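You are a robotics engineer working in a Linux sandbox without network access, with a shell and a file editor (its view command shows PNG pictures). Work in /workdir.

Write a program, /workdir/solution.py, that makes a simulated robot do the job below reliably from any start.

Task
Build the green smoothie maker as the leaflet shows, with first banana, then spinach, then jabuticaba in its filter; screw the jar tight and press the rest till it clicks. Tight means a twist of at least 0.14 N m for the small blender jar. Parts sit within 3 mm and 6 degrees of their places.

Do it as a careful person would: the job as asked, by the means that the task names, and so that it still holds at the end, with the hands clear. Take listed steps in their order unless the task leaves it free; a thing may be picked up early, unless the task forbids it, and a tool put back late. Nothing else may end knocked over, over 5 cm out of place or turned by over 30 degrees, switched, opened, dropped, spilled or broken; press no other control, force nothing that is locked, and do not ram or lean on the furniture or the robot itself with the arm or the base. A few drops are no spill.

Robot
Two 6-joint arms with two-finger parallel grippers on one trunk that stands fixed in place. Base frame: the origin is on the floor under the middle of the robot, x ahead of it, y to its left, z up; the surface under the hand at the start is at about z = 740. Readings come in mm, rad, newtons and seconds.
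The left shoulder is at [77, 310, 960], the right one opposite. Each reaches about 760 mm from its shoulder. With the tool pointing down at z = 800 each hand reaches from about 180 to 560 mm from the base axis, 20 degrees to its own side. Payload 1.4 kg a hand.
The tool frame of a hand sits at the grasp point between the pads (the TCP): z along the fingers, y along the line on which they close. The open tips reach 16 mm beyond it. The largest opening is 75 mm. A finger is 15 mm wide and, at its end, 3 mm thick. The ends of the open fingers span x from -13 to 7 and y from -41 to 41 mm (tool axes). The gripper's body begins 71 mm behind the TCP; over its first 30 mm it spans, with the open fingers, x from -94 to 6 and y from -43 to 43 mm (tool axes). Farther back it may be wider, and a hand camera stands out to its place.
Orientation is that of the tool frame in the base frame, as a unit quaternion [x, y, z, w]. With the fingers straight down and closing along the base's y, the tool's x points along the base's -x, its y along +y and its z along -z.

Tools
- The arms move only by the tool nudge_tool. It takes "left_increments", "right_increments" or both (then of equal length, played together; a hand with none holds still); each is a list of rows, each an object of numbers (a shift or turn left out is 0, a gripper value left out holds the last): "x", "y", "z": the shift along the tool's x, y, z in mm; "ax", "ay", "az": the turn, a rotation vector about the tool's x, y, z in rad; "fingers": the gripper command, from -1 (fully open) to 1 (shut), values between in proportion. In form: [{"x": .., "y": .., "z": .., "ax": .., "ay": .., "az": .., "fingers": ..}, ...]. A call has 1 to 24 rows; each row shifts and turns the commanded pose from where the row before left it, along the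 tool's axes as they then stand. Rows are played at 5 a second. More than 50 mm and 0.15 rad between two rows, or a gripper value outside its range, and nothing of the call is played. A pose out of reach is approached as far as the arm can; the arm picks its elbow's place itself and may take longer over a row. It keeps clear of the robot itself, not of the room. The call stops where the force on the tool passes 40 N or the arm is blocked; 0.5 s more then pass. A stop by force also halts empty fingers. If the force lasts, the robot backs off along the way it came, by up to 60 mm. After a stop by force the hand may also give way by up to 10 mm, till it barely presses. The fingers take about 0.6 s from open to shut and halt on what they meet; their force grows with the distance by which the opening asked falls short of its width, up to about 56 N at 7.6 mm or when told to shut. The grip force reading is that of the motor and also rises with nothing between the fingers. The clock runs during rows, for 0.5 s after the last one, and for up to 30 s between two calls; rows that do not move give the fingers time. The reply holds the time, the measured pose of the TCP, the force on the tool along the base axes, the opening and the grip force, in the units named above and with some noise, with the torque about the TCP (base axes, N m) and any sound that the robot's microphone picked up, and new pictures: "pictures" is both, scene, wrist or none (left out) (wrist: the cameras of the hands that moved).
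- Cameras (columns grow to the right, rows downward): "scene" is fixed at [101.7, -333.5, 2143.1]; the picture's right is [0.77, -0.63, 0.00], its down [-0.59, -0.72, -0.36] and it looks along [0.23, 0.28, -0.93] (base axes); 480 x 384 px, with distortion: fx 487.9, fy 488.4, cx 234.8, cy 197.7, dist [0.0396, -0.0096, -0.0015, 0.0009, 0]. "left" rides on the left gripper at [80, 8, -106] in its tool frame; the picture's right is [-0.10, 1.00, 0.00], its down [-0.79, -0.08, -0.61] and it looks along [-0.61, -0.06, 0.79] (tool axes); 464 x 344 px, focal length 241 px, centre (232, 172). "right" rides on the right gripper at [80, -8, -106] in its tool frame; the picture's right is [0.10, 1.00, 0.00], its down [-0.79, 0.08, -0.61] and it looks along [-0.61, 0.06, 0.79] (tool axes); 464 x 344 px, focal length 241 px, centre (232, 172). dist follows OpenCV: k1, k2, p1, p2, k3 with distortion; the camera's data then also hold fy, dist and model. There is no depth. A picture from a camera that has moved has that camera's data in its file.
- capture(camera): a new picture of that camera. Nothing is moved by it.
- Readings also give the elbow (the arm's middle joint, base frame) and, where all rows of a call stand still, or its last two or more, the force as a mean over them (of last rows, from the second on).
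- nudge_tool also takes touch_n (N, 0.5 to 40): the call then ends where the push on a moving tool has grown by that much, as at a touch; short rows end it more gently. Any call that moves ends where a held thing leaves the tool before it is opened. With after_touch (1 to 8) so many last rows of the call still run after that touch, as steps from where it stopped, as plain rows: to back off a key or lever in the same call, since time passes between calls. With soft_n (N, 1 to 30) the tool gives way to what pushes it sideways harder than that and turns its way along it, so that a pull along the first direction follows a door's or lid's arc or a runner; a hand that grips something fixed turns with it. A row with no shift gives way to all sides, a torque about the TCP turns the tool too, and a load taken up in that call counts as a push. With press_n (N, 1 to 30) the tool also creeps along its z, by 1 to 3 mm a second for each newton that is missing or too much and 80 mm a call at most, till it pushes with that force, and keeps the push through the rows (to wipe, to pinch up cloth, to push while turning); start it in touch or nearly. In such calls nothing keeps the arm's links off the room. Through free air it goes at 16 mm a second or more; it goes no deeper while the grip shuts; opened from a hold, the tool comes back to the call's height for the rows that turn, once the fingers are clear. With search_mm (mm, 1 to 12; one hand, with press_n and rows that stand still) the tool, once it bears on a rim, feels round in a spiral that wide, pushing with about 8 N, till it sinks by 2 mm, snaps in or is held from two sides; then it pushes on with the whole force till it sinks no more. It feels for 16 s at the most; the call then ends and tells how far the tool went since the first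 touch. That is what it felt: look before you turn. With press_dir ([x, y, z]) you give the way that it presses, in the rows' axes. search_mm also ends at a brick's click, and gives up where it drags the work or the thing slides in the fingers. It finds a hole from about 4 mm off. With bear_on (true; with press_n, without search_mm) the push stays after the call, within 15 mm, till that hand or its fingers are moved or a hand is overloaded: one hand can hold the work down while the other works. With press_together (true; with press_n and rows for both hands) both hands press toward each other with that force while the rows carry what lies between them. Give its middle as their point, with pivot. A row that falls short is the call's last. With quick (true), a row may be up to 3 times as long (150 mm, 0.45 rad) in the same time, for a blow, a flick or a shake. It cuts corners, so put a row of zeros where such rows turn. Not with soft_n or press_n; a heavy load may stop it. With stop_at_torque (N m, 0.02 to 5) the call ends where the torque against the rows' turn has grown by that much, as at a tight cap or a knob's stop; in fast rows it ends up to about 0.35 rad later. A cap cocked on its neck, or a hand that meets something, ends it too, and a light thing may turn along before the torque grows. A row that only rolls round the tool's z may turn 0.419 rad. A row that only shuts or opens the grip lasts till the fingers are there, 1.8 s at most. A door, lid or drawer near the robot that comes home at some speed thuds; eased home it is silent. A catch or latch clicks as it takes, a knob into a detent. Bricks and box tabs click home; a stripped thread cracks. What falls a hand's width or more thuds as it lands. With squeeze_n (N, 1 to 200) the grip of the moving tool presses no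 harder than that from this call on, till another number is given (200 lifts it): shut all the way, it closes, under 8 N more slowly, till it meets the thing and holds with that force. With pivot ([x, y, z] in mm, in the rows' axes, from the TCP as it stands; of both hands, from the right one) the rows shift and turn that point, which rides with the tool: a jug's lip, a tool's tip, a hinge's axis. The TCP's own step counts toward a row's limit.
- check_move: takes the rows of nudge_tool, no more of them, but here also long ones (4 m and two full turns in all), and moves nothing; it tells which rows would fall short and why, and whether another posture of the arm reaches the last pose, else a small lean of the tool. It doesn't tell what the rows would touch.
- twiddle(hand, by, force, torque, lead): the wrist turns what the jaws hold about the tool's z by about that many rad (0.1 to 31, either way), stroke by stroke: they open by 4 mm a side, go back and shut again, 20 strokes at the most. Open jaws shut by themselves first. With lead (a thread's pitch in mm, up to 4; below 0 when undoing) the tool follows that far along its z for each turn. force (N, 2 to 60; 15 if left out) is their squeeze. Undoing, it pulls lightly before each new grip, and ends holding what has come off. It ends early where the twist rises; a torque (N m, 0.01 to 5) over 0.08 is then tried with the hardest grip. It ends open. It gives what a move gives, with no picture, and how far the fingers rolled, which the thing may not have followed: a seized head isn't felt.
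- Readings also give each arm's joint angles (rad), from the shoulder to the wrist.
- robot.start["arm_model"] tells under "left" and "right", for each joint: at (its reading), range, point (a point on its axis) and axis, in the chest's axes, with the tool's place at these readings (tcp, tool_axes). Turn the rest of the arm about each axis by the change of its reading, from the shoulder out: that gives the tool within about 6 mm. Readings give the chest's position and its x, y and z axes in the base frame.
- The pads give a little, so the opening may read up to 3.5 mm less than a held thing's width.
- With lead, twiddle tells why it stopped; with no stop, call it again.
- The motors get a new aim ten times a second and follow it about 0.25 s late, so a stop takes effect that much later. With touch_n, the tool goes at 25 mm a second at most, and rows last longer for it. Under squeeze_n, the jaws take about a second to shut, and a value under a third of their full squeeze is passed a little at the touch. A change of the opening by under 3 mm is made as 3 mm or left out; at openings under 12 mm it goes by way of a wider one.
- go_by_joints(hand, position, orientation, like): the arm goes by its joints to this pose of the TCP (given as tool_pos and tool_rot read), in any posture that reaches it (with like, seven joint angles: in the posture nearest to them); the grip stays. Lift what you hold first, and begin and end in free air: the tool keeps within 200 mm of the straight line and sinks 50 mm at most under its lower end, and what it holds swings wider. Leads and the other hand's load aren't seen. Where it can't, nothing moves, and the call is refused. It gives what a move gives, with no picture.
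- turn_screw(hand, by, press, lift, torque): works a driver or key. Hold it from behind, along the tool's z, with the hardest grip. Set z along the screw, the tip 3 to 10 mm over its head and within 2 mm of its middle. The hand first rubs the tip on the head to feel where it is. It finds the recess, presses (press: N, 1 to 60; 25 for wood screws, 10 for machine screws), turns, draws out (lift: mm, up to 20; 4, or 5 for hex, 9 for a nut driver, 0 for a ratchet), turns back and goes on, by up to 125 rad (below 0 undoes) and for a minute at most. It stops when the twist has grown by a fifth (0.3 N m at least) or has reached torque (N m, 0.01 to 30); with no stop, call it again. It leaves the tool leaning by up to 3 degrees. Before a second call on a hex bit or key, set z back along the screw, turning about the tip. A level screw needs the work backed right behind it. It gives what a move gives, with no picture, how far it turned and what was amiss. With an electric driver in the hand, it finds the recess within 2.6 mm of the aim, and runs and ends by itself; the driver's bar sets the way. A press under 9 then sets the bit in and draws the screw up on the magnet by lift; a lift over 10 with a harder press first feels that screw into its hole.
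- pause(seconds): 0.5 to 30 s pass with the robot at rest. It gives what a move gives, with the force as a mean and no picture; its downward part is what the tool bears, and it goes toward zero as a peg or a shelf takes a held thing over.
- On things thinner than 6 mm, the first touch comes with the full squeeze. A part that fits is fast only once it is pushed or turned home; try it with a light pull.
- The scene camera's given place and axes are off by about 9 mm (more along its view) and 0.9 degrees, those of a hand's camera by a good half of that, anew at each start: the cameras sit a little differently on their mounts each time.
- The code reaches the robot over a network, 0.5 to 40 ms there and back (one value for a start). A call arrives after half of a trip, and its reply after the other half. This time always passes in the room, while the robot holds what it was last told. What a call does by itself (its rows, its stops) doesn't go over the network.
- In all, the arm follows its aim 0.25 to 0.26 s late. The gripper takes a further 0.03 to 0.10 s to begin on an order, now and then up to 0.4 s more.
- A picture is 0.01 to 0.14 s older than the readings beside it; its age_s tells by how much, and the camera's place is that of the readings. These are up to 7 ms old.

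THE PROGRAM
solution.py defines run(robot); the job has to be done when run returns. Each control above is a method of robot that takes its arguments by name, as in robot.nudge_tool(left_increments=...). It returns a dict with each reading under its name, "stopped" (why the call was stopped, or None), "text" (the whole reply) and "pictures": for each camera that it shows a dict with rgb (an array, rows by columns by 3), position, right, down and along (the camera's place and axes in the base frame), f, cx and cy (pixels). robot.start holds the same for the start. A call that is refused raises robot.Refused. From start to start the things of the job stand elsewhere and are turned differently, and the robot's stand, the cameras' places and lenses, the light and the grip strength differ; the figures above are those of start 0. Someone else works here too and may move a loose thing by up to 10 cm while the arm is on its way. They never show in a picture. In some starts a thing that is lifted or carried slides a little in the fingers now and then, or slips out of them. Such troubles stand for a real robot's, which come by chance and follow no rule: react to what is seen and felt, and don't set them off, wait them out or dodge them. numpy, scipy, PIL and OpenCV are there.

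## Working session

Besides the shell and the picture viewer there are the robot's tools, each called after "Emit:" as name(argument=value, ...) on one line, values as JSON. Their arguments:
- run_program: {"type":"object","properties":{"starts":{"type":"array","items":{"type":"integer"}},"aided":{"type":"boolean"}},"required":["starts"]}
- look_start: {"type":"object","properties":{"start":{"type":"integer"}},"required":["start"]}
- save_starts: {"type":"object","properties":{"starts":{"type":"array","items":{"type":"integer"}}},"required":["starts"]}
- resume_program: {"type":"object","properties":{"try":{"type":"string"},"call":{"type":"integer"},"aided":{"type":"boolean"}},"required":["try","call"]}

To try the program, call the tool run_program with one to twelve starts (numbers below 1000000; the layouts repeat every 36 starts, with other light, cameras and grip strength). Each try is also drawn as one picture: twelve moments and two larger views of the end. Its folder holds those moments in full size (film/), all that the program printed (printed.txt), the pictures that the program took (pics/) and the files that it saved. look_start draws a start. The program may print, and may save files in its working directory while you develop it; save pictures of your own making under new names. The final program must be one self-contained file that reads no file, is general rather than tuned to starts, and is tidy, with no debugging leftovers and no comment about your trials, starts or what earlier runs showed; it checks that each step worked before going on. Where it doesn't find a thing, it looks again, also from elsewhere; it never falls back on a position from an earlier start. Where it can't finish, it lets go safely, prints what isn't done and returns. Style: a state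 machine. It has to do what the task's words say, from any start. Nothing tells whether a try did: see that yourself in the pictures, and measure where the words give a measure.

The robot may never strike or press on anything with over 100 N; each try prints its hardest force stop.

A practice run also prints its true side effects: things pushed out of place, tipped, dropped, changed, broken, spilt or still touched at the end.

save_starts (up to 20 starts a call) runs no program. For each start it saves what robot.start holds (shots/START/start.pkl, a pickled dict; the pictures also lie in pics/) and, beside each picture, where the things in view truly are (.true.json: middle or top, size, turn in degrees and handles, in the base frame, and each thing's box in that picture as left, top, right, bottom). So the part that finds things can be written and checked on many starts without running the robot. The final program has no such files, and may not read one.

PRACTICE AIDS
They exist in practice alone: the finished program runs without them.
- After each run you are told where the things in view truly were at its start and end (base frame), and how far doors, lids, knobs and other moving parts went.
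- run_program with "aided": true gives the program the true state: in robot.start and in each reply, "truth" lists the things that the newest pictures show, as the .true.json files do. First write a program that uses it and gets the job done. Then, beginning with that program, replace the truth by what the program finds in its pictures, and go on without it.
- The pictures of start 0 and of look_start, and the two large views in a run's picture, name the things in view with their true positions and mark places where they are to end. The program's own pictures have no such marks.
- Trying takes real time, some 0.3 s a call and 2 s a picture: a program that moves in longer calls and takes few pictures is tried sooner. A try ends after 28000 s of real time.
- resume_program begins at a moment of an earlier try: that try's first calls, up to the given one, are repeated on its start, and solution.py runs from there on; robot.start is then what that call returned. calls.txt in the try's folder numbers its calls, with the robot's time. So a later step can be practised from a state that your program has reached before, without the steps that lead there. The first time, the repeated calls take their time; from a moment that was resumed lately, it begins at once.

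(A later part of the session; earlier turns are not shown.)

```bash
cd /workdir && cat src/d_belief.py
```

```text
# ---------------------------------------------------------------- where things are

LIMB_ERRORS = 27
ERRORS = LIMB_ERRORS * len(SIDES) + 6 * len(SHAPES)
SIZE_ERROR = 0.15
EDGE_ERROR = 0.0015     # rad
PALE_SHARES = {"glass": (0.24, 0.32), "white": (0.28, 0.45), "metal": (0.33, 0.5)}


def spread(flat, up=None, tilt=0.0):
    """Standard deviations of a pose: sideways, upward, and of its tilt in degrees."""
    return np.r_[flat, flat, flat if up is None else up, np.radians([tilt, tilt, tilt])]


class Part:
    """A part, placed in the frame of what carries it: the room (None), the base or a hand."""

    def __init__(self, name, slot):
        self.name, self.shape, self.slot = name, SHAPES[name], slot
        self.carrier, self.local = None, None
        # The shares of its edges that have to fit where it is expected, and anywhere else.
        self.least_share, self.clear_share = PALE_SHARES.get(self.shape.colour, (0.36, 0.52))
        self.pale = self.shape.colour in PALE_SHARES

    @property
    def found(self):
        return self.local is not None

    @property
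    def frame(self):
        return self.carrier.pose if self.carrier else np.eye(4)

    @property
    def pose(self):
        return self.frame @ self.local

    @property
    def foot(self):
        return self.pose[:3, 3]

    @property
    def yaw(self):
        """The bearing of its x axis, on which the jar has its handle."""
        return bearing(self.pose[:3, 0])

    @yaw.setter
    def yaw(self, yaw):
        self.local = self.local @ pose_of(turn((yaw - self.yaw) * UP))

    @property
    def axes(self):
        """Ahead, left and up along its own axis, in its carrier's frame."""
        up = self.local[:3, 2]
        ahead = unit(np.cross((0, 1, 0), up))
        return np.c_[ahead, np.cross(up, ahead), up]

    @property
    def held(self):
        return isinstance(self.carrier, Limb)

    @property
    def size_error(self):
        """The outline of glass is vague, and rubber gives in a grip."""
        if self.shape.rubber and self.held:
            return 2.0
        return 1.0 if self.shape.colour == "glass" else SIZE_ERROR

    def motion(self):
        """The twist that each of the estimate's errors gives this part."""
        motion = self.carrier.motion() if self.carrier else np.zeros((6, ERRORS))
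        motion[:, self.slot] = twist_at(self.foot, self.frame[:3, :3])
        return motion

    def correct(self, change):
        if self.found:
            self.local = displaced(self.local, change)


class Limb:
    """An arm's readings and their errors: each joint's offset, slope and play, the tool's seat and the arm's shift."""
    OFFSET = np.radians([1, 1, 1, 3.5, 3.5, 3.5])
    SLOPE = np.full(6, 0.01)
    PLAY = np.radians([0.05, 0.04, 0.04, 0.08, 0.06, 0.06])
    BACKLASH = np.array([0.0019, 0, 0, 0, 0, 0])
    TIP_ERROR = 4.0

    def __init__(self, side, start, slot):
        self.side, self.slot = side, slot
        self.chain = Chain(start["arm_model"][side], np.array(start["chest position"]))
        self.errors = np.zeros(LIMB_ERRORS)
        self.offset, self.slope, self.play, self.seat, self.shift = np.split(self.errors, [6, 12, 18, 24])
        self.angles = self.chain.home
        self.read(start)
        self.mount = inverse(self.reading) @ Picture(start["pictures"][side]).given_pose

    def read(self, reply):
        self.reading = pose_of(Rotation.from_quat(reply[self.side + "_tool_rot"]).as_matrix(),
                               reply[self.side + "_tool_pos"])
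        self.motors = np.array(reply[self.side + "_joint angles"])[Chain.JOINTS]
        self.angles = np.clip(self.angles, self.motors - self.BACKLASH, self.motors + self.BACKLASH)
        self.opening = reply[self.side + "_grip_width"]
        self.force = np.array(reply[self.side + "_ft_force"])
        self.torque = np.array(reply[self.side + "_wrist_torque"])

    def error(self, angles):
        return self.offset + self.play + self.slope * (angles - self.chain.home)

    @property
    def tool(self):
        """The true tool in the frame of the chain's last link."""
        return inverse(self.chain.forward(self.motors)[0]) @ self.reading @ displaced(np.eye(4), self.seat)

    @property
    def pose(self):
        return shifted(self.chain.forward(self.angles + self.error(self.angles))[0] @ self.tool, self.shift)

    @property
    def camera(self):
        return self.pose @ self.mount

    def motion(self):
        pose, points, axes = self.chain.forward(self.angles + self.error(self.angles))
        joints = np.c_[np.cross(points + self.shift, axes), axes].T
        motion = np.zeros((6, ERRORS))
        motion[:, self.slot] = np.c_[joints, joints * (self.angles - self.chain.home), joints,
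                                     twist_at(pose[:3, 3] + self.shift, pose[:3, :3]), np.eye(6, 3)]
        return motion

    def correct(self, change):
        self.errors += change

    def first_doubt(self):
        """The errors are large, but together they leave the tool's position about right."""
        tip = np.linalg.solve(twist_at(self.pose[:3, 3]), self.motion()[:, self.slot])[:3] / self.TIP_ERROR
        deviations = np.r_[self.OFFSET, self.SLOPE, self.PLAY, spread(1.2, tilt=0.3), 30, 30, 30]
        return np.linalg.inv(np.diag(deviations ** -2.0) + tip.T @ tip)


def visible_edges(shape, pose, others=()):
    """The edges that the other shapes do not hide, with the shape at this pose before the camera."""
    points, across, outward = shape.edges(inverse(pose)[:3, 3])
    points, across = carry(pose, points), across @ pose[:3, :3].T
    free = points[:, 2] > 40
    for other, place in [*others, (shape, pose)]:
        free &= ~hidden_by(other.skin, place, points)
        if other.colour == shape.colour:
            outward &= ~hidden_by(other.own, place, 2 * (points + 1.5 * across))
    return points[free], across[free], outward[free] & (shape.colour in HUES)


@dataclass
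class Sighting:
    """A part fitted to a picture: the change to its pose before the camera, and the share of its edges that fit."""
    change: np.ndarray
    information: np.ndarray
    share: float = 0.0


class Belief:
    """The parts' poses and the arms' errors, with their joint uncertainty (a Kalman filter)."""

    def __init__(self, limbs):
        self.limbs = limbs
        first = LIMB_ERRORS * len(limbs)
        self.parts = {name: Part(name, slice(first + 6 * i, first + 6 * i + 6)) for i, name in enumerate(SHAPES)}
        self.doubt = block_diag(*(limb.first_doubt() for limb in limbs), np.zeros((ERRORS - first, ERRORS - first)))
        self.sounds = []        # of catches, since the last part was done: they snap shut and pop open

    def put(self, part, pose, deviations, carrier=None):
        """Starts the part's estimate anew, at a pose in its carrier's frame."""
        part.carrier, part.local = carrier, pose
        self.doubt[part.slot], self.doubt[:, part.slot] = 0, 0
        self.loosen(part, deviations)

    def loosen(self, part, deviations):
        """Allows for the part having shifted along its axes, and tipped about its foot or about the fingers."""
        up = part.local[:3, 2]
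        twist = twist_at(-up * (part.local[:3, 3] @ up) * part.held, part.axes)
        self.doubt[part.slot, part.slot] += twist @ np.diag(np.square(deviations)) @ twist.T

    def note_move(self, limb, turned):
        """A joint's play is taken up anew whenever it turns."""
        kept = np.exp(-np.abs(turned) / 0.01)
        offset, play = (np.arange(6) + limb.slot.start + k for k in (0, 12))
        limb.play *= kept
        self.doubt[play] *= kept[:, None]
        self.doubt[:, play] *= kept
        self.doubt[play, play] += (1 - kept ** 2) * limb.PLAY ** 2
        self.doubt[offset, offset] += (0.003 * turned) ** 2

    def before(self, view, part):
        """The part's pose before the camera, how it depends on the errors, and the doubt about it."""
        camera = view.camera
        pose = inverse(camera) @ part.pose
        slopes = np.linalg.solve(twist_at(part.foot, camera[:3, :3]), part.motion() - view.motion())
        lever = pose[:3, 2] * part.shape.height / 2
        middle, noise = pose[:3, 3] + lever, np.diag(spread(0.2, tilt=0.5) ** 2)
        size_error = np.hypot(part.size_error, EDGE_ERROR * np.linalg.norm(middle))
        noise[:3, :3] += np.outer(middle, middle) * (size_error / part.shape.radius) ** 2
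        doubt = slopes @ self.doubt @ slopes.T + twist_at(lever) @ noise @ twist_at(lever).T
        return pose, slopes, doubt

    def neighbours(self, view, part):
        """The shapes and poses, before the camera, of the parts that lie about the same way."""
        to_camera = inverse(view.camera)
        way = unit(carry(to_camera @ part.pose, part.shape.height / 2 * UP))
        others = [(other.shape, to_camera @ other.pose) for other in self.parts.values() if other.found and other is not part]
        return [(shape, pose) for shape, pose in others
                if np.linalg.norm(np.cross(carry(pose, shape.height / 2 * UP), way)) < 170]

    def shown_share(self, view, part):
        """How much of the part's outline the picture should show."""
        pose = inverse(view.camera) @ part.pose
        if pose[2, 3] < 0 or np.linalg.norm(pose[:3, 3]) > 600:
            return 0.0
        points = visible_edges(part.shape, pose, self.neighbours(view, part))[0]
        return view.picture.shows(view.picture.project(points)).sum() / max(len(visible_edges(part.shape, pose)[0]), 1)

    def rough_fits(self, picture, shape, pose, doubt, others):
        """The changes, among those that the doubt allows, that best lay the edges on the colour's and on any."""
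        points, across, outward = (a[::2] for a in visible_edges(shape, pose, others))
        if len(points) < 8:
            return []
        normals = picture.normals(points, across)
        root = np.linalg.cholesky(doubt)
        moves = picture.slopes(points, normals, pose[:3, 3]) @ root
        sizes, ways = np.linalg.eigh(moves.T @ moves / len(points))
        counts, pitch = np.full(6, ERRORS), 1.3
        while np.prod(2.0 * counts + 1) > 20000:
            counts, pitch = (3.2 * np.sqrt(np.abs(sizes)) / pitch + 0.3).astype(int), pitch * 1.1
        grid = np.stack(np.meshgrid(*[np.arange(-n, n + 1) * 3.2 / (n + 0.5) for n in counts]), -1).reshape(-1, 6)
        grid = grid[(grid ** 2).sum(1) < 3.6 ** 2]
        changes = (grid @ (root @ ways).T).astype(np.float32)
        levers = np.cross(np.eye(3)[:, None], points - pose[:3, 3]).astype(np.float32)
        moved = points.astype(np.float32) + changes[:, None, :3] + np.tensordot(changes[:, 3:], levers, 1)
        spots, found = picture.project(moved), set()
        for coloured in (outward, np.zeros_like(outward)):
            scores = picture.match(spots, normals, coloured, shape.colour)
            best = (scores - 0.004 * (grid ** 2).sum(1)).argmax()
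            if scores[best] > 0.1:
                found.add(best)
        return [changes[best].astype(float) for best in found]

    def fit(self, view, part, beside=1000.0):
        """Fits the part to the picture, near where it is believed to be and at most about so far beside that."""
        pose, _, doubt = self.before(view, part)
        picture, others, prior, ray = view.picture, self.neighbours(view, part), np.linalg.inv(doubt), unit(pose[:3, 3])
        narrowed = np.linalg.inv(prior + np.pad(np.eye(3) - np.outer(ray, ray), (0, 3)) * (3 / beside) ** 2)
        sightings = [self.fine_fit(picture, part.shape, pose, prior, others, change)
                     for change in self.rough_fits(picture, part.shape, pose, narrowed, others)]
        return max(sightings, key=lambda sighting: sighting.share, default=Sighting(np.zeros(6), np.zeros((6, 6))))

    def fine_fit(self, picture, shape, pose, prior, others, change):
        information = np.zeros((6, 6))
        for reach in (4, 3, 3, 2, 2, 1.5):
            place = displaced(pose, change)
            points, across, outward = visible_edges(shape, place, others)
            seen = picture.shows(picture.project(points))
            if seen.sum() < 20:
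                return Sighting(change, information)
            points, across, outward = points[seen], across[seen], outward[seen]
            normals = picture.normals(points, across)
            offsets, clear = picture.nearest_edges(picture.project(points), normals, outward, shape.colour, reach)
            worth = np.where(outward, 1, 0.4)
            weights = worth * clear / (1 + (offsets / (0.25 * reach + 0.3)) ** 2) ** 2
            slopes = picture.slopes(points, normals, place[:3, 3])
            information = 2 * slopes.T * weights @ slopes
            change = change + np.linalg.solve(information + prior, 2 * slopes.T * weights @ offsets - prior @ change)
        return Sighting(change, information, weights.sum() / worth.sum())

    def accept(self, view, part, sighting):
        """Corrects all estimates by a sighting."""
        pose, slopes, doubt = self.before(view, part)
        gain = self.doubt @ slopes.T @ np.linalg.inv(doubt)
        goal, miss = displaced(pose, slopes @ gain @ sighting.change), sighting.change
        for _ in range(3):
            for thing in [*self.limbs, *self.parts.values()]:
                thing.correct(gain[thing.slot] @ miss)
            miss = change_between(inverse(view.camera) @ part.pose, goal)
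        self.doubt -= gain @ (doubt - np.linalg.inv(np.linalg.inv(doubt) + sighting.information)) @ gain.T
        self.doubt = (self.doubt + self.doubt.T) / 2

    def sight(self, view, part, leeway=3.0):
        """Tells whether the part is seen, and then corrects the estimates. It may have moved by about the leeway."""
        if not part.found or self.shown_share(view, part) < 0.2:
            return False
        sighting, doubt = self.fit(view, part), self.doubt.copy()
        if leeway:
            self.loosen(part, spread(leeway, tilt=leeway if part.carrier else 0.3))
            farther = self.fit(view, part)
            if farther.share > max(sighting.share + 0.1, part.clear_share):
                sighting = farther
            else:
                self.doubt = doubt
        if sighting.share > part.least_share:
            self.accept(view, part, sighting)
        return sighting.share > part.least_share

    def likely_places(self, view, shape):
        """The few places on the table at which the picture looks most like the shape."""
        picture, to_camera, finds = view.picture, inverse(view.camera), []
        shifts = np.array([(x, y, 0) for x, y in product(np.arange(-24, 25, 2), repeat=2)])
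        for x, y in product(range(200, 760, 50), range(-550, 560, 50)):
            pose = to_camera @ pose_of(position=(x, y, shape.rests_at))
            if np.linalg.norm(pose[:3, 3]) < 560 and picture.shows(picture.project(carry(pose, shape.height / 2 * UP))):
                points, across, outward = (a[::2] for a in visible_edges(shape, pose))
                if len(points) > 8:
                    spots = picture.project(points + (shifts @ pose[:3, :3].T)[:, None])
                    scores = picture.match(spots, picture.normals(points, across), outward, shape.colour)
                    finds.append((scores.max(), shifts[scores.argmax()] + (x, y, shape.rests_at)))
        return [place for score, place in sorted(finds, key=lambda find: -find[0])[:4] if score > 0.15]

    def evidence(self, view, part):
        """How much the picture speaks for the part lying about where it was put; below 0 it speaks against."""
        if self.shown_share(view, part) < 0.45:
            return 0.0
        sighting = self.fit(view, part, beside=15)
        pose = displaced(inverse(view.camera) @ part.pose, sighting.change)
        points, across, _ = visible_edges(part.shape, pose, self.neighbours(view, part))
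        tinted = view.picture.tinted(points - 2.5 * across, part.shape.colour) if sighting.share else 0
        return sighting.share * min(1, tinted / 0.4) - part.least_share

    def search(self, views, part, height_doubt):
        """Seeks the part all over the table. Tells whether it was found; if not, its estimate stays."""
        before, finds = (part.carrier, part.local, self.doubt.copy()), []
        others = [other for other in self.parts.values() if other.found and not other.carrier and other is not part]
        for place in [place for view in views for place in self.likely_places(view, part.shape)]:
            if (all(np.linalg.norm((other.foot - place)[:2]) > 0.7 * (other.shape.radius + part.shape.radius) for other in others)
                    and all(np.linalg.norm(tried - place) > 8 for _, tried in finds)):
                self.put(part, pose_of(position=place), spread(100, height_doubt, 0.3))
                finds.append(([self.evidence(view, part) for view in views], place))
        votes, place = max(finds, key=lambda find: sum(find[0]), default=([], None))
        if sum(votes) < part.clear_share - part.least_share:
            part.carrier, part.local, self.doubt = before
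            return False
        self.put(part, pose_of(position=place), spread(100, height_doubt, 0.3))
        for vote, view in sorted(zip(votes, views), key=lambda pair: -pair[0]):
            if vote > 0:
                self.accept(view, part, self.fit(view, part, beside=15))
        return True

    def find_bearing(self, views, part, rods, near=0.0, within=np.pi):
        """The bearing at which the pictures show these rods on the part."""
        bearings = near + np.arange(-within, within, 0.03)
        scores, shifts = np.zeros(len(bearings)), np.array(list(product((-1, 0, 1), repeat=2)))[:, None]
        for view in views:
            picture, pose = view.picture, inverse(view.camera) @ pose_of(position=part.foot)
            others = self.neighbours(view, part) + [(part.shape, pose)]
            for (i, angle), (shape, place) in product(enumerate(bearings), rods):
                points, across, outward = visible_edges(shape, pose @ pose_of(turn(angle * UP)) @ place, others)
                if len(points) > 8:
                    spots, normals = picture.project(points) + shifts, picture.normals(points, across)
                    scores[i] += picture.match(spots, normals, outward, shape.colour).max()
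        return bearings[np.convolve(scores, (1, 2, 1), "same").argmax()]
```

```bash
cd /workdir && cat src/b_shapes.py && cat dev1.py mk.py t_scr.sh && ls
```

```text
# ---------------------------------------------------------------- the parts

class Shape:
    """A round part. Each of its profiles runs anticlockwise through corners (radius, height above the foot)."""

    def __init__(self, colour, rests_at, *profiles, housing=(), bulk=(), rubber=False):
        self.colour, self.rests_at, self.rubber = colour, rests_at, rubber
        corners = np.vstack(profiles).astype(float)
        self.radius, self.height = corners.max(0)
        self.pivot = min(self.radius, self.height / 2)      # the height on its axis by which it is lined up
        self.bulk = bulk or [(self.radius, self.height)]
        following = np.concatenate([np.roll(ring, -1) for ring in
                                    np.split(np.arange(len(corners)), np.cumsum([len(p) for p in profiles])[:-1])])
        sides = corners[following] - corners
        normals = unit(sides[:, ::-1] * (1, -1))
        earlier = normals[np.argsort(following)]
        rims, walls = [], []
        for corner, side, before, after in zip(corners, sides, earlier, normals):
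            if corner[0] > 0 and before[0] * after[1] > before[1] * after[0]:
                angles = np.linspace(0, 2 * np.pi, int(max(48, 1.7 * corner[0])), endpoint=False)
                rims += [(*corner, *before, *after, angle) for angle in angles]
            if after[0] > 0.1:
                count = int(np.clip(np.linalg.norm(side) / 2.5, 1, 30))
                walls += [(*(corner + side * (k + 0.5) / count), *after) for k in range(count)]
        rims, self.walls = np.array(rims), np.array(walls)
        self.rims, self.before, self.after = (spun(rims[:, k:k + 2], rims[:, 6]) for k in (0, 2, 4))
        core = np.abs(corners - 0.3 * (normals + earlier) * (corners[:, :1] > 0))
        self.own = np.c_[core, core[following]]
        self.skin = np.vstack([self.own[:0 if colour == "glass" else None]] + [(*a, *b) for a, b in zip(housing, housing[1:])])

    def edges(self, eye):
        """Points on the edges as seen from eye, the way across each edge, and whether that way leads outward."""
        faces = sum((((eye - self.rims) * normals).sum(1) > 0).astype(int) for normals in (self.before, self.after))
        kept = (faces == 1) | (faces == 2) & ((self.before * self.after).sum(1) < 0.5)
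        rims = self.rims[kept]
        across = unit(np.cross(np.cross(UP, rims), eye - rims))
        across *= np.sign((across * (self.before + self.after)[kept]).sum(1) + 1e-9)[:, None]
        radius, z, out, up = self.walls.T
        graze = (radius - up * (eye[2] - z) / out) / np.hypot(*eye[:2])
        walls, graze = np.tile(self.walls[abs(graze) < 1], (2, 1)), np.arccos(graze[abs(graze) < 1])
        angles = bearing(eye) + np.r_[graze, -graze]
        return (np.vstack([rims, spun(walls[:, :2], angles)]), np.vstack([across, spun(walls[:, 2:], angles)]),
                np.r_[faces[kept] == 1, np.ones(len(walls), bool)])


def spun(flat, angles):
    return np.c_[flat[:, 0] * np.cos(angles), flat[:, 0] * np.sin(angles), flat[:, 1]]


def ball(radius):
    angles = np.linspace(0, np.pi, 13)
    return np.round(radius * np.c_[np.sin(angles), 1 - np.cos(angles)], 3)


def rod(colour, radius, start, end):
    """A cylinder between two points (radius, height) beside a part's axis: its shape and its pose on the part."""
    out, up = np.subtract(end, start)
    length = np.hypot(out, up)
    return (Shape(colour, 0, [(0, 0), (radius, 0), (radius, length), (0, length)]),
            pose_of(turn([0, np.arctan2(out, up), 0]), (start[0], 0, start[1])))


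def hidden_by(faces, pose, points):
    """Which points, in a camera's frame, lie behind these cone faces of a part that stands at pose."""
    starts, eye = carry(inverse(pose), points), inverse(pose)[:3, 3]
    rays = eye - starts
    r0, z0, r1, z1 = faces.T[:, :, None]
    rise = z1 - z0 + 1e-3
    radius, growth = r0 + (r1 - r0) * (starts[:, 2] - z0) / rise, (r1 - r0) * rays[:, 2] / rise
    a = (rays[:, :2] ** 2).sum(1) - growth ** 2
    b = (rays[:, :2] * starts[:, :2]).sum(1) - radius * growth
    room = b ** 2 - a * ((starts[:, :2] ** 2).sum(1) - radius ** 2)
    cuts = (np.sqrt(np.abs(room)) * np.array([-1, 1])[:, None, None] - b) / (a + 1e-9)
    along = (starts[:, 2] + cuts * rays[:, 2] - z0) / rise
    return ((room > 0) & (cuts > 0) & (cuts < 1) & (along >= 0) & (along <= 1)).any((0, 1))


SHAPES = {
    "base": Shape("black", DECK_Z, [(50.4, 0.4), (54.6, 0), (54.5, 14), (53.2, 14), (50.4, 11)],
                  housing=[(66, -92), (66, -22), (57, -2), (0, -2)], bulk=[(55, 14), (82, -5)]),
    "clutch": Shape("orange", BOARD_Z, [(0, 0), (13, 0), (13, 11), (12.2, 17), (0, 17)]),
    "pad": Shape("blue", RIB_Z, [(18.6, 0), (49.9, 0), (49.9, 6), (18.6, 6)], rubber=True),
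    "collar": Shape("black", BOARD_Z, [(16.7, 0), (47.4, 0), (49.3, 2), (49.3, 42), (42.7, 42), (40.7, 40), (40.7, 16), (16.7, 16)]),
    "impeller": Shape("metal", BOARD_Z, [(0, 0), (39.7, 0), (39.7, 4), (7, 4), (7, 22), (0, 22)]),
    "gasket": Shape("red", RIB_Z, [(31.6, 0), (39, 0), (40.1, 1.2), (40.1, 4), (31.6, 4)], rubber=True),
    "jar": Shape("glass", BOARD_Z, [(0, 0), (35.5, 0), (39, 3.5), (38.5, 25), (51, 150), (0, 150)], bulk=[(51, 150), (90, 132)]),
    "filter": Shape("white", BOARD_Z, [(16, 0), (30.4, 0), (30.4, 16.7), (16, 16.7)],
                    [(16, 125), (21, 125), (21, 139), (18.5, 139), (16, 136.3)]),
    "banana": Shape("yellow", BOARD_Z, [(0, 0), (12, 0), (13.9, 2), (13.9, 38), (12, 40), (0, 40)]),
    "spinach": Shape("green", BOARD_Z + 2, ball(14.45)),
    "jabuticaba": Shape("purple", BOARD_Z + 2, ball(13.35)),
    "lid": Shape("black", BOARD_Z, [(17, 0), (43.7, 0), (47.8, 3.8), (47.8, 8), (52.7, 8), (52.7, 13), (23.9, 13), (23.9, 27), (18.2, 27), (17, 26)]),
    "cap": Shape("white", BOARD_Z, [(0, 0), (13.4, 0), (16.8, 1.7), (16.8, 12.2), (20.9, 12.2), (20.9, 26.3), (19.2, 28), (0, 28)]),
}

KNOB = [rod("bare", 12.7, (63, -45.5), (76, -45.5))]
HANDLE = [rod("white", 6.3, *ends) for ends in (((50, 134.5), (72, 133)), ((79, 124), (79, 82)), ((43, 63), (72, 75)))]


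# ================================================================ development harness
import pickle, base64, zlib, time, io, traceback
np.set_printoptions(precision=1, suppress=True, linewidth=200)
NAMES={'green motor base':'base','jar pad':'pad','impeller plate':'impeller','gasket':'gasket','filter tube':'filter','banana chunk':'banana','frozen spinach ball':'spinach','frozen jabuticaba':'jabuticaba','drive clutch':'clutch','jar collar':'collar','small blender jar':'jar','black jar lid':'lid','filler cap':'cap'}
GOES=[]; TRUTH={}; CALLS=[]; OUT=[]; LOOKS=[]; MARKS={}; DEV={}
def print(*a,**k):
    OUT.append(' '.join(str(x) for x in a).replace('  ',' ').replace('[ ','['))
def note(s):
    OUT[-1]+=' '+s.replace('  ',' ').replace('[ ','[')
def true_foot(n):
    t=TRUTH[n]; p=np.array(t['centre'],float)-UP*(SHAPES[n].height/2 if n!='base' else -39); a=np.radians(t['yaw'])
    if n=='base': p+=4*heading(a+np.pi/2)
    if n=='jar': p-=19*heading(a)
    return p
class Spy:
    def __init__(s,robot):
        s.r=robot; s.start=robot.start; s.Refused=robot.Refused; s.n=0; s.t=0; s.note(robot.start)
    def note(s,o):
        s.t=o.get('t',s.t)
        for t in o.get('truth') or []:
            if t['name'] in NAMES:
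                n=NAMES[t['name']]; old=true_foot(n) if n in TRUTH else None; TRUTH[n]=dict(t,call=s.n); job=DEV.get('job')
                if old is not None and job and not isinstance(job.parts[n].carrier,Limb) and job.parts[n].carrier is None and np.linalg.norm(true_foot(n)-old)>5:
                    print('!! TRUTH moved',n,old,'->',true_foot(n),'tilt',t['tilt'],'yaw',t['yaw'])
    def __getattr__(s,name):
        f=getattr(s.r,name)
        def call(**kw):
            o=f(**kw); s.n+=1; s.note(o); CALLS.append((s.n,name,kw,{k:v for k,v in o.items() if k not in ('pictures','truth','text')}))
            if name=='capture': s.last=o['pictures'][kw['camera']]
            else:
                extra=[l for l in o['text'].split('\n') if l.strip() and not l.startswith(('left_','right_','t:','chest','left joints','right joints','stops so far','taken'))]
                opts={k:v for k,v in kw.items() if 'increments' not in k}
                if o['stopped'] or opts or extra:
                    side='left' if 'left_increments' in kw else 'right'
                    print('   #%d t%.0f'%(s.n,o['t']),side[0],opts or '','f',np.array(o[side+'_ft_force']),'w',o[side+'_grip_width'],'gf',o[side+'_gripper_force'],'|',' '.join(extra)[:300])
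            return o
        return call
class Packer(pickle.Pickler):
    def persistent_id(s,o):
        if isinstance(o,Spy): return ('robot',)
        if isinstance(o,State): return ('state',o.name)
        if isinstance(o,Step): return ('step',o.name)
        if isinstance(o,Shape): return ('shape',next(n for n,v in SHAPES.items() if v is o))
        if isinstance(o,type) and globals().get(o.__name__) is o and o.__name__ in ('Job','Arm','Belief','Part','Chain'): return ('class',o.__name__)
    def reducer_override(s,o):
        if type(o).__name__ in ('Job','Arm','Belief','Part','Chain'): return (object.__new__,(type(o),),{k:(None if k=='picture' else v) for k,v in o.__dict__.items()})
        return NotImplemented
def pack(job):
    f=io.BytesIO(); Packer(f).dump(job); return zlib.compress(f.getvalue())
def unpack(data,robot=None):
    u=pickle.Unpickler(io.BytesIO(zlib.decompress(data)))
    class U(pickle.Unpickler):
        def persistent_load(s,p): return {'robot':lambda:robot,'state':lambda:State[p[1]],'step':lambda:next(x for x in STEPS if x.name==p[1]),'shape':lambda:SHAPES[p[1]],'class':lambda:globals()[p[1]]}[p[0]]()
    job=U(io.BytesIO(zlib.decompress(data))).load()
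    job.__dict__.setdefault('felt',np.zeros(3)); job.__dict__.setdefault('left_open',0); job.belief.__dict__.setdefault('sounds',[])
    for a in job.arms: a.offset,a.slope,a.play,a.seat,a.shift=np.split(a.errors,[6,12,18,24])
    return job
def wrap(cls,name):
    def deco(g):
        f=getattr(cls,name); setattr(cls,name,lambda *a,**k: g(f,*a,**k))
    return deco
def tell(job,n):
    p=job.parts[n]; t=TRUTH.get(n)
    if not p.found: return
    rel=p.carrier is not None and np.linalg.norm((p.foot-job.base.foot)[:2])<40; h=p.shape.height/2
    c=carry(p.pose,h*UP); c=(carry(inverse(job.base.pose),c) if rel else c)-h*UP
    s='   %s est %s tilt %.1f'%(n,c,tilt_of(p.pose))
    if t and 'base' in TRUTH:
        tf=true_foot(n)-true_foot('base')*rel; s+=' | err %s true tilt %d yaw %d%s'%(c-tf,t['tilt'],t['yaw'],'' if t['call']>=job.robot.n-1 else ' (old)')
    print(s)
def instrument():
    @wrap(Arm,'look')
    def _(f,arm):
        v=f(arm); r=arm.robot; print('  look%d #%d %s:'%(len(LOOKS),r.n,arm.side[0]))
        LOOKS.append(dict(call=r.n,side=arm.side,pic=r.last,job=pack(DEV['job']),truth=dict(TRUTH))); return v
    @wrap(Arm,'go')
    def _(f,arm,*goals,**k):
        rec=dict(side=arm.side,state=DEV['job'].state.name,step=DEV['job'].todo[0].name if DEV['job'].todo else '',call=arm.robot.n,q0=arm.angles,m0=arm.motors,lag0=arm.lag,p0=arm.pose,goal=goals[-1],qg=arm.angles_for(goals[-1])[0],effort=arm.effort,pace=k.get('pace',35))
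        f(arm,*goals,**k); rec.update(q1=arm.angles,m1=arm.motors,lag1=arm.lag,p1=arm.pose,call1=arm.robot.n); GOES.append(rec)
    @wrap(Belief,'fit')
    def _(f,B,view,part,**k):
        s=f(B,view,part,**k); DEV.setdefault('fits',[]).append(s); return s
    @wrap(Belief,'sight')
    def _(f,B,view,part,leeway=3.):
        DEV['fits']=[]; before=inverse(view.camera)@part.pose if part.found else None; ok=f(B,view,part,leeway); F=DEV['fits']
        if F:
            d=np.linalg.norm((inverse(view.camera)@part.pose)[:3,3]-before[:3,3])
            note('%s%s %.2f%s%s'%('' if ok else '-',part.name[:4],F[0].share,'/%.2f'%F[1].share if len(F)>1 and F[1].share>F[0].share+.05 else '','(%.0f)'%d if d>1.5 else ''))
        return ok
    @wrap(Belief,'search')
    def _(f,B,views,part,h):
        ok=f(B,views,part,h)
        if ok or len(views)>1 or part.found:
            e=part.foot-true_foot(part.name) if ok and part.name in TRUTH else None
            print('   search',part.name,len(views),ok,*(('err',e,'WRONG' if np.linalg.norm(e[:2])>35 else '') if e is not None else ()))
        return ok
    @wrap(Job,'watch')
    def _(f,job,**k):
        ok=f(job,**k); tell(job,job.step.name); return ok
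    @wrap(Job,'plan_grip')
    def _(f,job):
        f(job); print('   grip swing %.2f pitch %d aside %.0f place swing %.2f'%(job.yaw-job.worker.toward(job.part.foot,job.aside),job.pitch,job.aside,job.swing)); tell(job,job.step.name)
    @wrap(Belief,'find_bearing')
    def _(f,B,views,part,rods,near=0.,within=np.pi):
        b=f(B,views,part,rods,near,within); print('   bearing',part.name,'near',round(np.degrees(near)),'->',round(np.degrees(wrapped(b))),'true',TRUTH.get(part.name,{}).get('yaw',0)-90*(part.name=='base')); return b
    @wrap(Arm,'twist_about')
    def _(f,arm,p):
        t=f(arm,p); note('tw%.2f'%t); return t
    @wrap(Arm,'press')
    def _(f,arm,n):
        f(arm,n); print('   press',n,arm.side[0])
    @wrap(Picture,'darkening')
    def _(f,*a):
        t=f(*a); note('dark%.2f'%t); return t
    @wrap(Arm,'settle')
    def _(f,arm,point,goal,slack=.7):
        local=carry(inverse(arm.pose),point); n=arm.robot.n; R=turn(-arm.toward(goal)*UP); f(arm,point,goal,slack); print('   settle',R@(point-goal),'->',R@(carry(arm.pose,local)-goal),arm.robot.n-n)
    @wrap(Job,'stroke')
    def _(f,job,angle):
        t=f(job,angle); job.observer.look() if globals().get('PEEK') else None; j,c=TRUTH.get('jar'),TRUTH.get('collar')
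        print('   stroke %.0f pitch %d felt %s screwed %.0f handle %.0f stalled %d'%(np.degrees(angle),job.pitch,job.felt[:2],np.degrees(job.screwed),np.degrees(job.part.yaw),t),*(('true: jar',j['yaw'],'tilt',j['tilt'],j['foot_top_z'][0]-832,'coll',c['yaw'],c['foot_top_z'][0]-832,'base',TRUTH['base']['yaw']) if j and c else ())); return t
    def state(f,job):
        r=job.robot; name='%s %s'%(job.state.name,job.todo[0].name if job.todo else '')
        print('== %s #%d t%.0f try%d'%(name,r.n,r.t,job.tries)); MARKS[r.n,name]=dict(call=r.n,job=pack(job),truth=dict(TRUTH))
        if name.strip()==globals().get('STOP_AT') or r.t>globals().get('STOP_T',1e9): return State.END
        s=f(job)
        if job.state is State.SURVEY:
            print('   '+' '.join('%s %s'%(n[:4],(p.foot-true_foot(n)).round().astype(int) if p.found and n in TRUTH else p.foot.round() if p.found else 'MISSING') for n,p in job.parts.items()))
        if job.state is State.GRASP and s is State.CARRY: print('   in hand',job.part.local[:3,3],'axis',job.part.local[:3,2]*57.3); tell(job,job.step.name)
        return s
    for st in State:
        if st is not State.END: wrap(Job,st.name.lower())(state)
PEEK=True
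def view_of(job,l):
    arm=next(a for a in job.arms if a.side==l['side']); v=copy(arm); v.picture=p=Picture(l['pic'])
    for limb in job.arms: p.cover_gripper(inverse(arm.camera)@limb.pose,limb.opening,PALM if limb is arm else BODY)
    return v
def run(robot):
    r=Spy(robot); t0=time.perf_counter(); instrument()
    if 'SAVED' in globals():
        m=pickle.loads(base64.b64decode(SAVED)); TRUTH.update({**m['truth'],**TRUTH}); r.n=m['call']; job=unpack(m['job'],r)
        for a in job.arms: a.read(r.start)
    else: job=Job(r)
    DEV['job']=job
    try:
        if 'experiment' in globals(): experiment(job)
        else: job.run()
    except Exception: print(traceback.format_exc())
    finally:
        print('END t%.0f calls %d looks %d real %.0f cpu %.0f'%(r.t,r.n,len(LOOKS),time.perf_counter()-t0,time.process_time()))
        if 'base' in TRUTH:
            for n,t in TRUTH.items(): print('  final',n,true_foot(n)-true_foot('base')*(n!='base'),'tilt',t['tilt'],'yaw',t['yaw'],'@',t['call'])
        if not globals().get('DRY'):
            pickle.dump(GOES,open('goes.pkl','wb')); pickle.dump(LOOKS,open('looks.pkl','wb')); pickle.dump(CALLS,open('calls.pkl','wb')); pickle.dump(MARKS,open('marks.pkl','wb')); open('log.txt','w').write('\n'.join(OUT)+'\n')
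# mk.py RUNGLOB CALL [exp.py...] : build solution.py that resumes from the (last) mark at that call
import sys,pickle,glob,base64,subprocess
run=glob.glob('runs/%s*'%sys.argv[1])[0]; M=pickle.load(open(run+'/marks.pkl','rb')); k=[k for k in M if k[0]==int(sys.argv[2])][-1]
open('saved.py','w').write('SAVED=%r\n'%base64.b64encode(pickle.dumps(M[k])))
subprocess.run(['./build.sh','dev1.py','saved.py']+sys.argv[3:]); print(run,k)
#!/bin/bash
awk '/^== CHECK jar/{on=1} /^== LOCATE filter/{exit} on' runs/$1/log.txt | grep -v "^ look" | sed -e "s/{'squeeze_n': \([0-9]*\)}/sq\1/; s/ true: jar/ J/; s/pitch //; s/ base -.*//; s/ f \[[^]]*\]//; s/ gf [0-9.]* |//; s/the commanded.*//; s/tw0/ /g; s/tw-0/ -/g; s/ t[0-9]* / /; s/  */ /g" | cut -c1-${2:-150}
V.pkl
V2.pkl
W.pkl
W2.pkl
__pycache__
ba.py
ba2.py
build.sh
cal.pkl
cams.pkl
cams2.pkl
cmd.pkl
core.py
crop.py
dbg.py
dev0.py
dev1.py
devlib.py
ed.py
errs.sh
finger.pkl
judge.py
lib0.py
mk.py
mock.py
mont.py
o1.txt
o2.txt
old
pics
plot.py
rep.sh
replay.py
runs
saved.py
shares.py
shots
show.py
show2.py
show3.py
show4.py
solution.py
src
start0
stop.py
t1.py
t2.py
t3.py
t4.py
t_at.py
t_body.py
t_calls.py
t_cmd.py
t_cmd2.py
t_cmd3.py
t_coll.py
t_dir.py
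t_fit.py
t_fit2.py
t_fric.py
t_fruit.py
t_go.py
t_goes.py
t_pop.py
t_rel.py
t_rel2.py
t_scr.sh
t_seq.py
t_trim.py
u1.py
u10.py
u11.py
u12.py
u13.py
u14.py
u15.py
u16.py
u17.py
u2.py
u20.py
u21.py
u22.py
u23.py
u24.py
u25.py
u26.py
u27.py
u28.py
u3.py
u30.py
u4.py
u5.py
u6.py
u7.py
u8.py
u9.py
up.py
v
v.png
v1.png
x1.py
x2.py
x3.py
x4.py
x_a.py
x_cap.py
x_fric.py
x_fruit.py
x_lid.py
x_pop.py
x_trim.py
```

```bash
cd /workdir && ls runs | tail -10; ./t_scr.sh 051_start18 130 | head -120
```

```text
049_start13
050_start13
051_start16
051_start17
051_start18
051_start19
051_start20
051_start21
051_start22
051_start23
== CHECK jar #360 try0
 jar est [1.3 -0.3 36.4] tilt 2.3 | err [1.3 0.2 0.4] true tilt 0 yaw -87
== SCREW jar #362 try0
 settle [-0.5 -3.6 -6.5] -> [-0.5 -0.1 0.4] 10
 #377 r sq7 w 4.3 
 #378 r sq200 w 3.6 
 stroke 60 58 felt [-0.3 0.3] screwed 59 handle -153 stalled 0 J -149.0 tilt 0 35.0 coll -123.0 6.0
 settle [-0.9 -2.2 4.8] -> [-0.8 -0.4 -0.7] 7
 #396 r sq7 w 3.2 heard: pop
 #397 r sq200 w 2.5 
 stroke 60 58 felt [-1.3 1. ] screwed 118 handle 147 stalled 0 J 146.0 tilt 0 34.0 coll -125.0 6.0
 settle [-1.4 -1.8 1.6] -> [-1.5 -0.1 -2.4] 11
 #419 r sq7 w 4.3 
 #420 r sq200 w 4.0 
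 stroke 60 58 felt [-1. 0.8] screwed 178 handle 88 stalled 0 J 86.0 tilt 0 33.0 coll -125.0 6.0
 settle [-1.1 -2.2 1.3] -> [0.2 -1.9 -0.6] 11
 #442 r sq7 w 3.6 
 #443 r sq200 w 3.6 
 stroke 60 58 felt [0.1 -0.1] screwed 237 handle 29 stalled 0 J 21.0 tilt 0 33.0 coll -127.0 8.0
 settle [-2.8 -3. 2.7] -> [0.2 -0.9 -1.4] 2
 #456 r sq7 w 4.3 
 #457 r sq200 w 3.6 
 stroke 60 58 felt [0.6 -0.5] screwed 296 handle -30 stalled 0 J -41.0 tilt 0 33.0 coll -128.0 8.0
== TIGHTEN jar #464 try0
 press 12 l
 press 17 l
 #479 l w 74.9 heard: snap
 press 22 l
 settle [-1.8 -0.3 1.7] -> [-0.2 0.8 -1.8] 3
 #486 r sq7 w 3.6 
 #487 r sq200 w 3.2 .17 .24 .15 .13 .16 .38 .32 .21 .26 .26 .59 .59
 stroke 60 58 felt [-0.6 0.5] screwed 347 handle -81 stalled 1 J -88.0 tilt 0 31.0 coll -128.0 6.0
 settle [-0.8 -1.4 -0.9] -> [0.7 -0.4 1.2] 1
 #510 r sq7 w 0.0 
 #511 r sq200 w 0.0 
tighten: the fingers missed the jar's rim
== RECOVER jar #511 try1
== SCREW jar #520 try1
 bearing jar near -81 -> -89 true -88.0
== TIGHTEN jar #523 try1
 settle [-2.8 0.3 3.8] -> [-0.4 -0.1 -0.4] 4
 #542 r sq7 w 4.0 
 #543 r sq200 w 3.2 .31 .34 .38 .39
 #549 r w 0.0 stopped in row 5 (right hand): the held thing left the tool; 
tighten: the right arm fell short: stopped in row 5 (right hand): the held thing left the tool; 
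== RECOVER jar #549 try2
 #554 l w 74.9 heard: pop
== SCREW jar #558 try2
 bearing jar near -89 -> -91 true -92.0
== TIGHTEN jar #561 try2
 press 12 l
 press 17 l
 #576 l w 74.9 heard: snap
 press 22 l
 settle [-2.6 -1.6 3.2] -> [-0.8 0.2 0.7] 8
 #588 r sq7 w 3.6 
 #589 r sq200 w 2.9 .31
 #592 r w 0.0 stopped in row 7 (right hand): the held thing left the tool; 
tighten: the right arm fell short: stopped in row 7 (right hand): the held thing left the tool; 
== RECOVER jar #592 try3
== SCREW jar #600 try3
 bearing jar near -91 -> -91 true -92.0
== TIGHTEN jar #603 try3
 settle [-2.8 -1.2 -5.8] -> [-1.1 0. 4.7] 14
 #633 r sq7 w 0.0 
 #634 r sq200 w 0.0 
tighten: the fingers missed the jar's rim
== RECOVER jar #634 try4
== SCREW jar #642 try4
 bearing jar near -91 -> -95 true -92.0
== TIGHTEN jar #645 try4
 #658 l w 74.9 stopped in row 11 (left hand): the arm was blocked (hand on something outside); 
tighten: the left arm fell short: stopped in row 11 (left hand): the arm was blocked (hand on something outside); 
== RECOVER jar #658 try5
== SCREW jar #663 try5
 bearing jar near -95 -> -93 true -92.0
== TIGHTEN jar #666 try5
 settle [-1.5 -0.4 3.8] -> [0.1 1.7 0.9] 12
 #693 r sq7 w 4.7 
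 #694 r sq200 w 4.0 .55 .64
 stroke 60 58 felt [-2.1 1.8] screwed 353 handle -99 stalled 1 J -92.0 tilt 0 31.0 coll -128.0 6.0
== ADVANCE jar #705 try5
```

```bash
cd /workdir && cat t_calls.py t_goes.py show3.py; cat src/a_geometry.py | sed -n 60,140p
```

```text
import sys,pickle,glob,numpy as np
np.set_printoptions(precision=3,suppress=True,linewidth=200)
run=glob.glob('runs/%s*'%sys.argv[1])[0]; a,b=int(sys.argv[2]),int(sys.argv[3])
for c in pickle.load(open(run+'/calls.pkl','rb')):
    if a<=c[0]<=b and c[1]!='capture':
        o=c[3]; s='left' if 'left_increments' in c[2] else 'right'
        print(c[0],s[0],len(c[2][s+'_increments']),o[s+'_tool_pos'],np.array(o[s+'_joint angles'])[[0,1,3,4,5,6]],'f',o[s+'_ft_force'],o.get('heard',''))
import sys,pickle,glob,numpy as np
np.set_printoptions(precision=1,suppress=True,linewidth=200)
run=glob.glob('runs/%s*'%sys.argv[1])[0]; a,b=int(sys.argv[2]),int(sys.argv[3])
for g in pickle.load(open(run+'/goes.pkl','rb')):
    if a<=g['call']<=b:
        print(g['call'],'want',(g['goal']-g['p0'])[:3,3],'got',(g['p1']-g['p0'])[:3,3],'dq want',1000*(g['qg']-g['q0'])[:4],'got',1000*(g['q1']-g['q0'])[:4],'lag0',1000*g['lag0'][:4],'el %.2f'%g['q1'][2])
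# show3.py RUN i,j,k names [crop] : looks with the belief (before and after sighting) drawn on them
import sys,pickle,glob,cv2,numpy as np
exec(open('core.py').read()+open('dev1.py').read())
run=glob.glob('runs/%s*'%sys.argv[1])[0]; L=pickle.load(open(run+'/looks.pkl','rb')); ims=[]
crop=[int(v) for v in sys.argv[4].split(',')] if len(sys.argv)>4 else (0,0,464,344)
for i in map(int,sys.argv[2].split(',')):
    l=L[i]; job=unpack(l['job']); v=view_of(job,l); sc=640/(crop[2]-crop[0])
    im=cv2.rotate((255*(l['pic']['rgb'][:,:,::-1]/255.)**.65).astype(np.uint8),cv2.ROTATE_180)[crop[1]:crop[3],crop[0]:crop[2]]
    im=cv2.resize(im,None,fx=sc,fy=sc,interpolation=cv2.INTER_CUBIC)
    for n in [n for n in sys.argv[3].split(',') if n]:
        part=job.parts[n]
        for col in ((0,0,255),(0,255,0)):
            pts=visible_edges(part.shape,inverse(v.camera)@part.pose,job.belief.neighbours(v,part))[0]; u=v.picture.project(pts); u=u[v.picture.shows(u)]
            for q in (np.array([463,343])-u-crop[:2]+.5)*sc-.5: cv2.circle(im,tuple(q.round().astype(int)),1,col,-1) if col[1] else cv2.circle(im,tuple(q.round().astype(int)),0,col,-1)
            if col[2]: job.belief.sight(v,part,0)
    cv2.putText(im,'%d %s'%(i,l['side']),(5,20),0,.7,(0,255,255),2); ims.append(im)
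n=min(len(ims),2)
while len(ims)%n: ims.append(ims[0]*0)
cv2.imwrite('v.png',np.vstack([np.hstack(ims[i:i+n]) for i in range(0,len(ims),n)]))
    """The motion that turns everything by rotvec about the point."""
    rotation = turn(rotvec)
    return pose_of(rotation, point - rotation @ point)


def displaced(pose, change):
    """The pose shifted by the first three numbers and turned in place by the last three."""
    return pose_of(turn(change[3:]) @ pose[:3, :3], pose[:3, 3] + change[:3])


def change_between(start, end):
    return np.r_[end[:3, 3] - start[:3, 3], rotvec_of(end[:3, :3] @ start[:3, :3].T)]


def twist_at(point, axes=np.eye(3)):
    """Maps a shift and a turn at the point, in these axes, to a twist about the origin."""
    return np.block([[axes, np.cross(point, axes.T).T], [np.zeros((3, 3)), axes]])


def heading(yaw):
    return np.array([np.cos(yaw), np.sin(yaw), 0.0])


def bearing(vector):
    return np.arctan2(vector[1], vector[0])


def wrapped(angle):
    return (angle + np.pi) % (2 * np.pi) - np.pi


def tilt_of(pose):
    """Degrees between a part's axis and the vertical."""
    return np.degrees(np.arccos(np.clip(pose[2, 2], -1, 1)))


def leaning(yaw, pitch):
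    """Tool axes with the fingers swung from straight down by pitch (degrees) toward yaw (rad)."""
    return turn(yaw * UP) @ turn([0, -np.radians(pitch), 0]) @ np.diag([-1.0, 1.0, -1.0])


class Chain:
    """The kinematics of one arm."""
    JOINTS = [0, 1, 3, 4, 5, 6]
    LEVER = 200.0
    STRAIGHTEST = 0.55      # rad; an elbow that is bent less makes the arm swing

    def __init__(self, model, chest):
        self.home = np.array(model["at"])[self.JOINTS]
        self.limits = np.array(model["range"])[self.JOINTS]
        self.limits[2, 0] = self.STRAIGHTEST
        self.points = np.array(model["point"])[self.JOINTS] + chest
        self.axes = unit(np.array(model["axis"])[self.JOINTS])
        axes = Rotation.from_matrix(np.array(model["tool_axes"]).T).as_matrix()
        self.tool = pose_of(axes, np.array(model["tcp"]) + chest)

    def forward(self, angles):
        """The tool's pose, and a point on each joint's axis and its direction."""
        pose, points, axes = np.eye(4), [], []
        for point, axis, change in zip(self.points, self.axes, angles - self.home):
            points.append(carry(pose, point))
            axes.append(pose[:3, :3] @ axis)
            pose = pose @ turned_about(point, axis * change)
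        return pose @ self.tool, np.array(points), np.array(axes)

    def solve(self, goal, angles, offset):
        """The joint angles nearest to the goal, and by how much they miss it."""
        low, high = self.limits.T + offset
        for _ in range(60):
            pose, points, axes = self.forward(angles)
            miss = change_between(pose, goal) * np.repeat([1, self.LEVER], 3)
            if np.linalg.norm(miss) < 0.02:
                break
            slopes = np.hstack([np.cross(axes, pose[:3, 3] - points), self.LEVER * axes])
            step = np.linalg.solve(slopes @ slopes.T + 10 * np.eye(6), slopes @ miss)
            slopes[np.where(step < 0, angles <= low, angles >= high)] = 0
            step = np.linalg.solve(slopes @ slopes.T + 10 * np.eye(6), slopes @ miss)
            if np.abs(step).max() < 1e-5:
                break
            angles = np.clip(angles + step * min(1, 0.3 / np.abs(step).max()), low, high)
        return angles, np.linalg.norm(miss)
```

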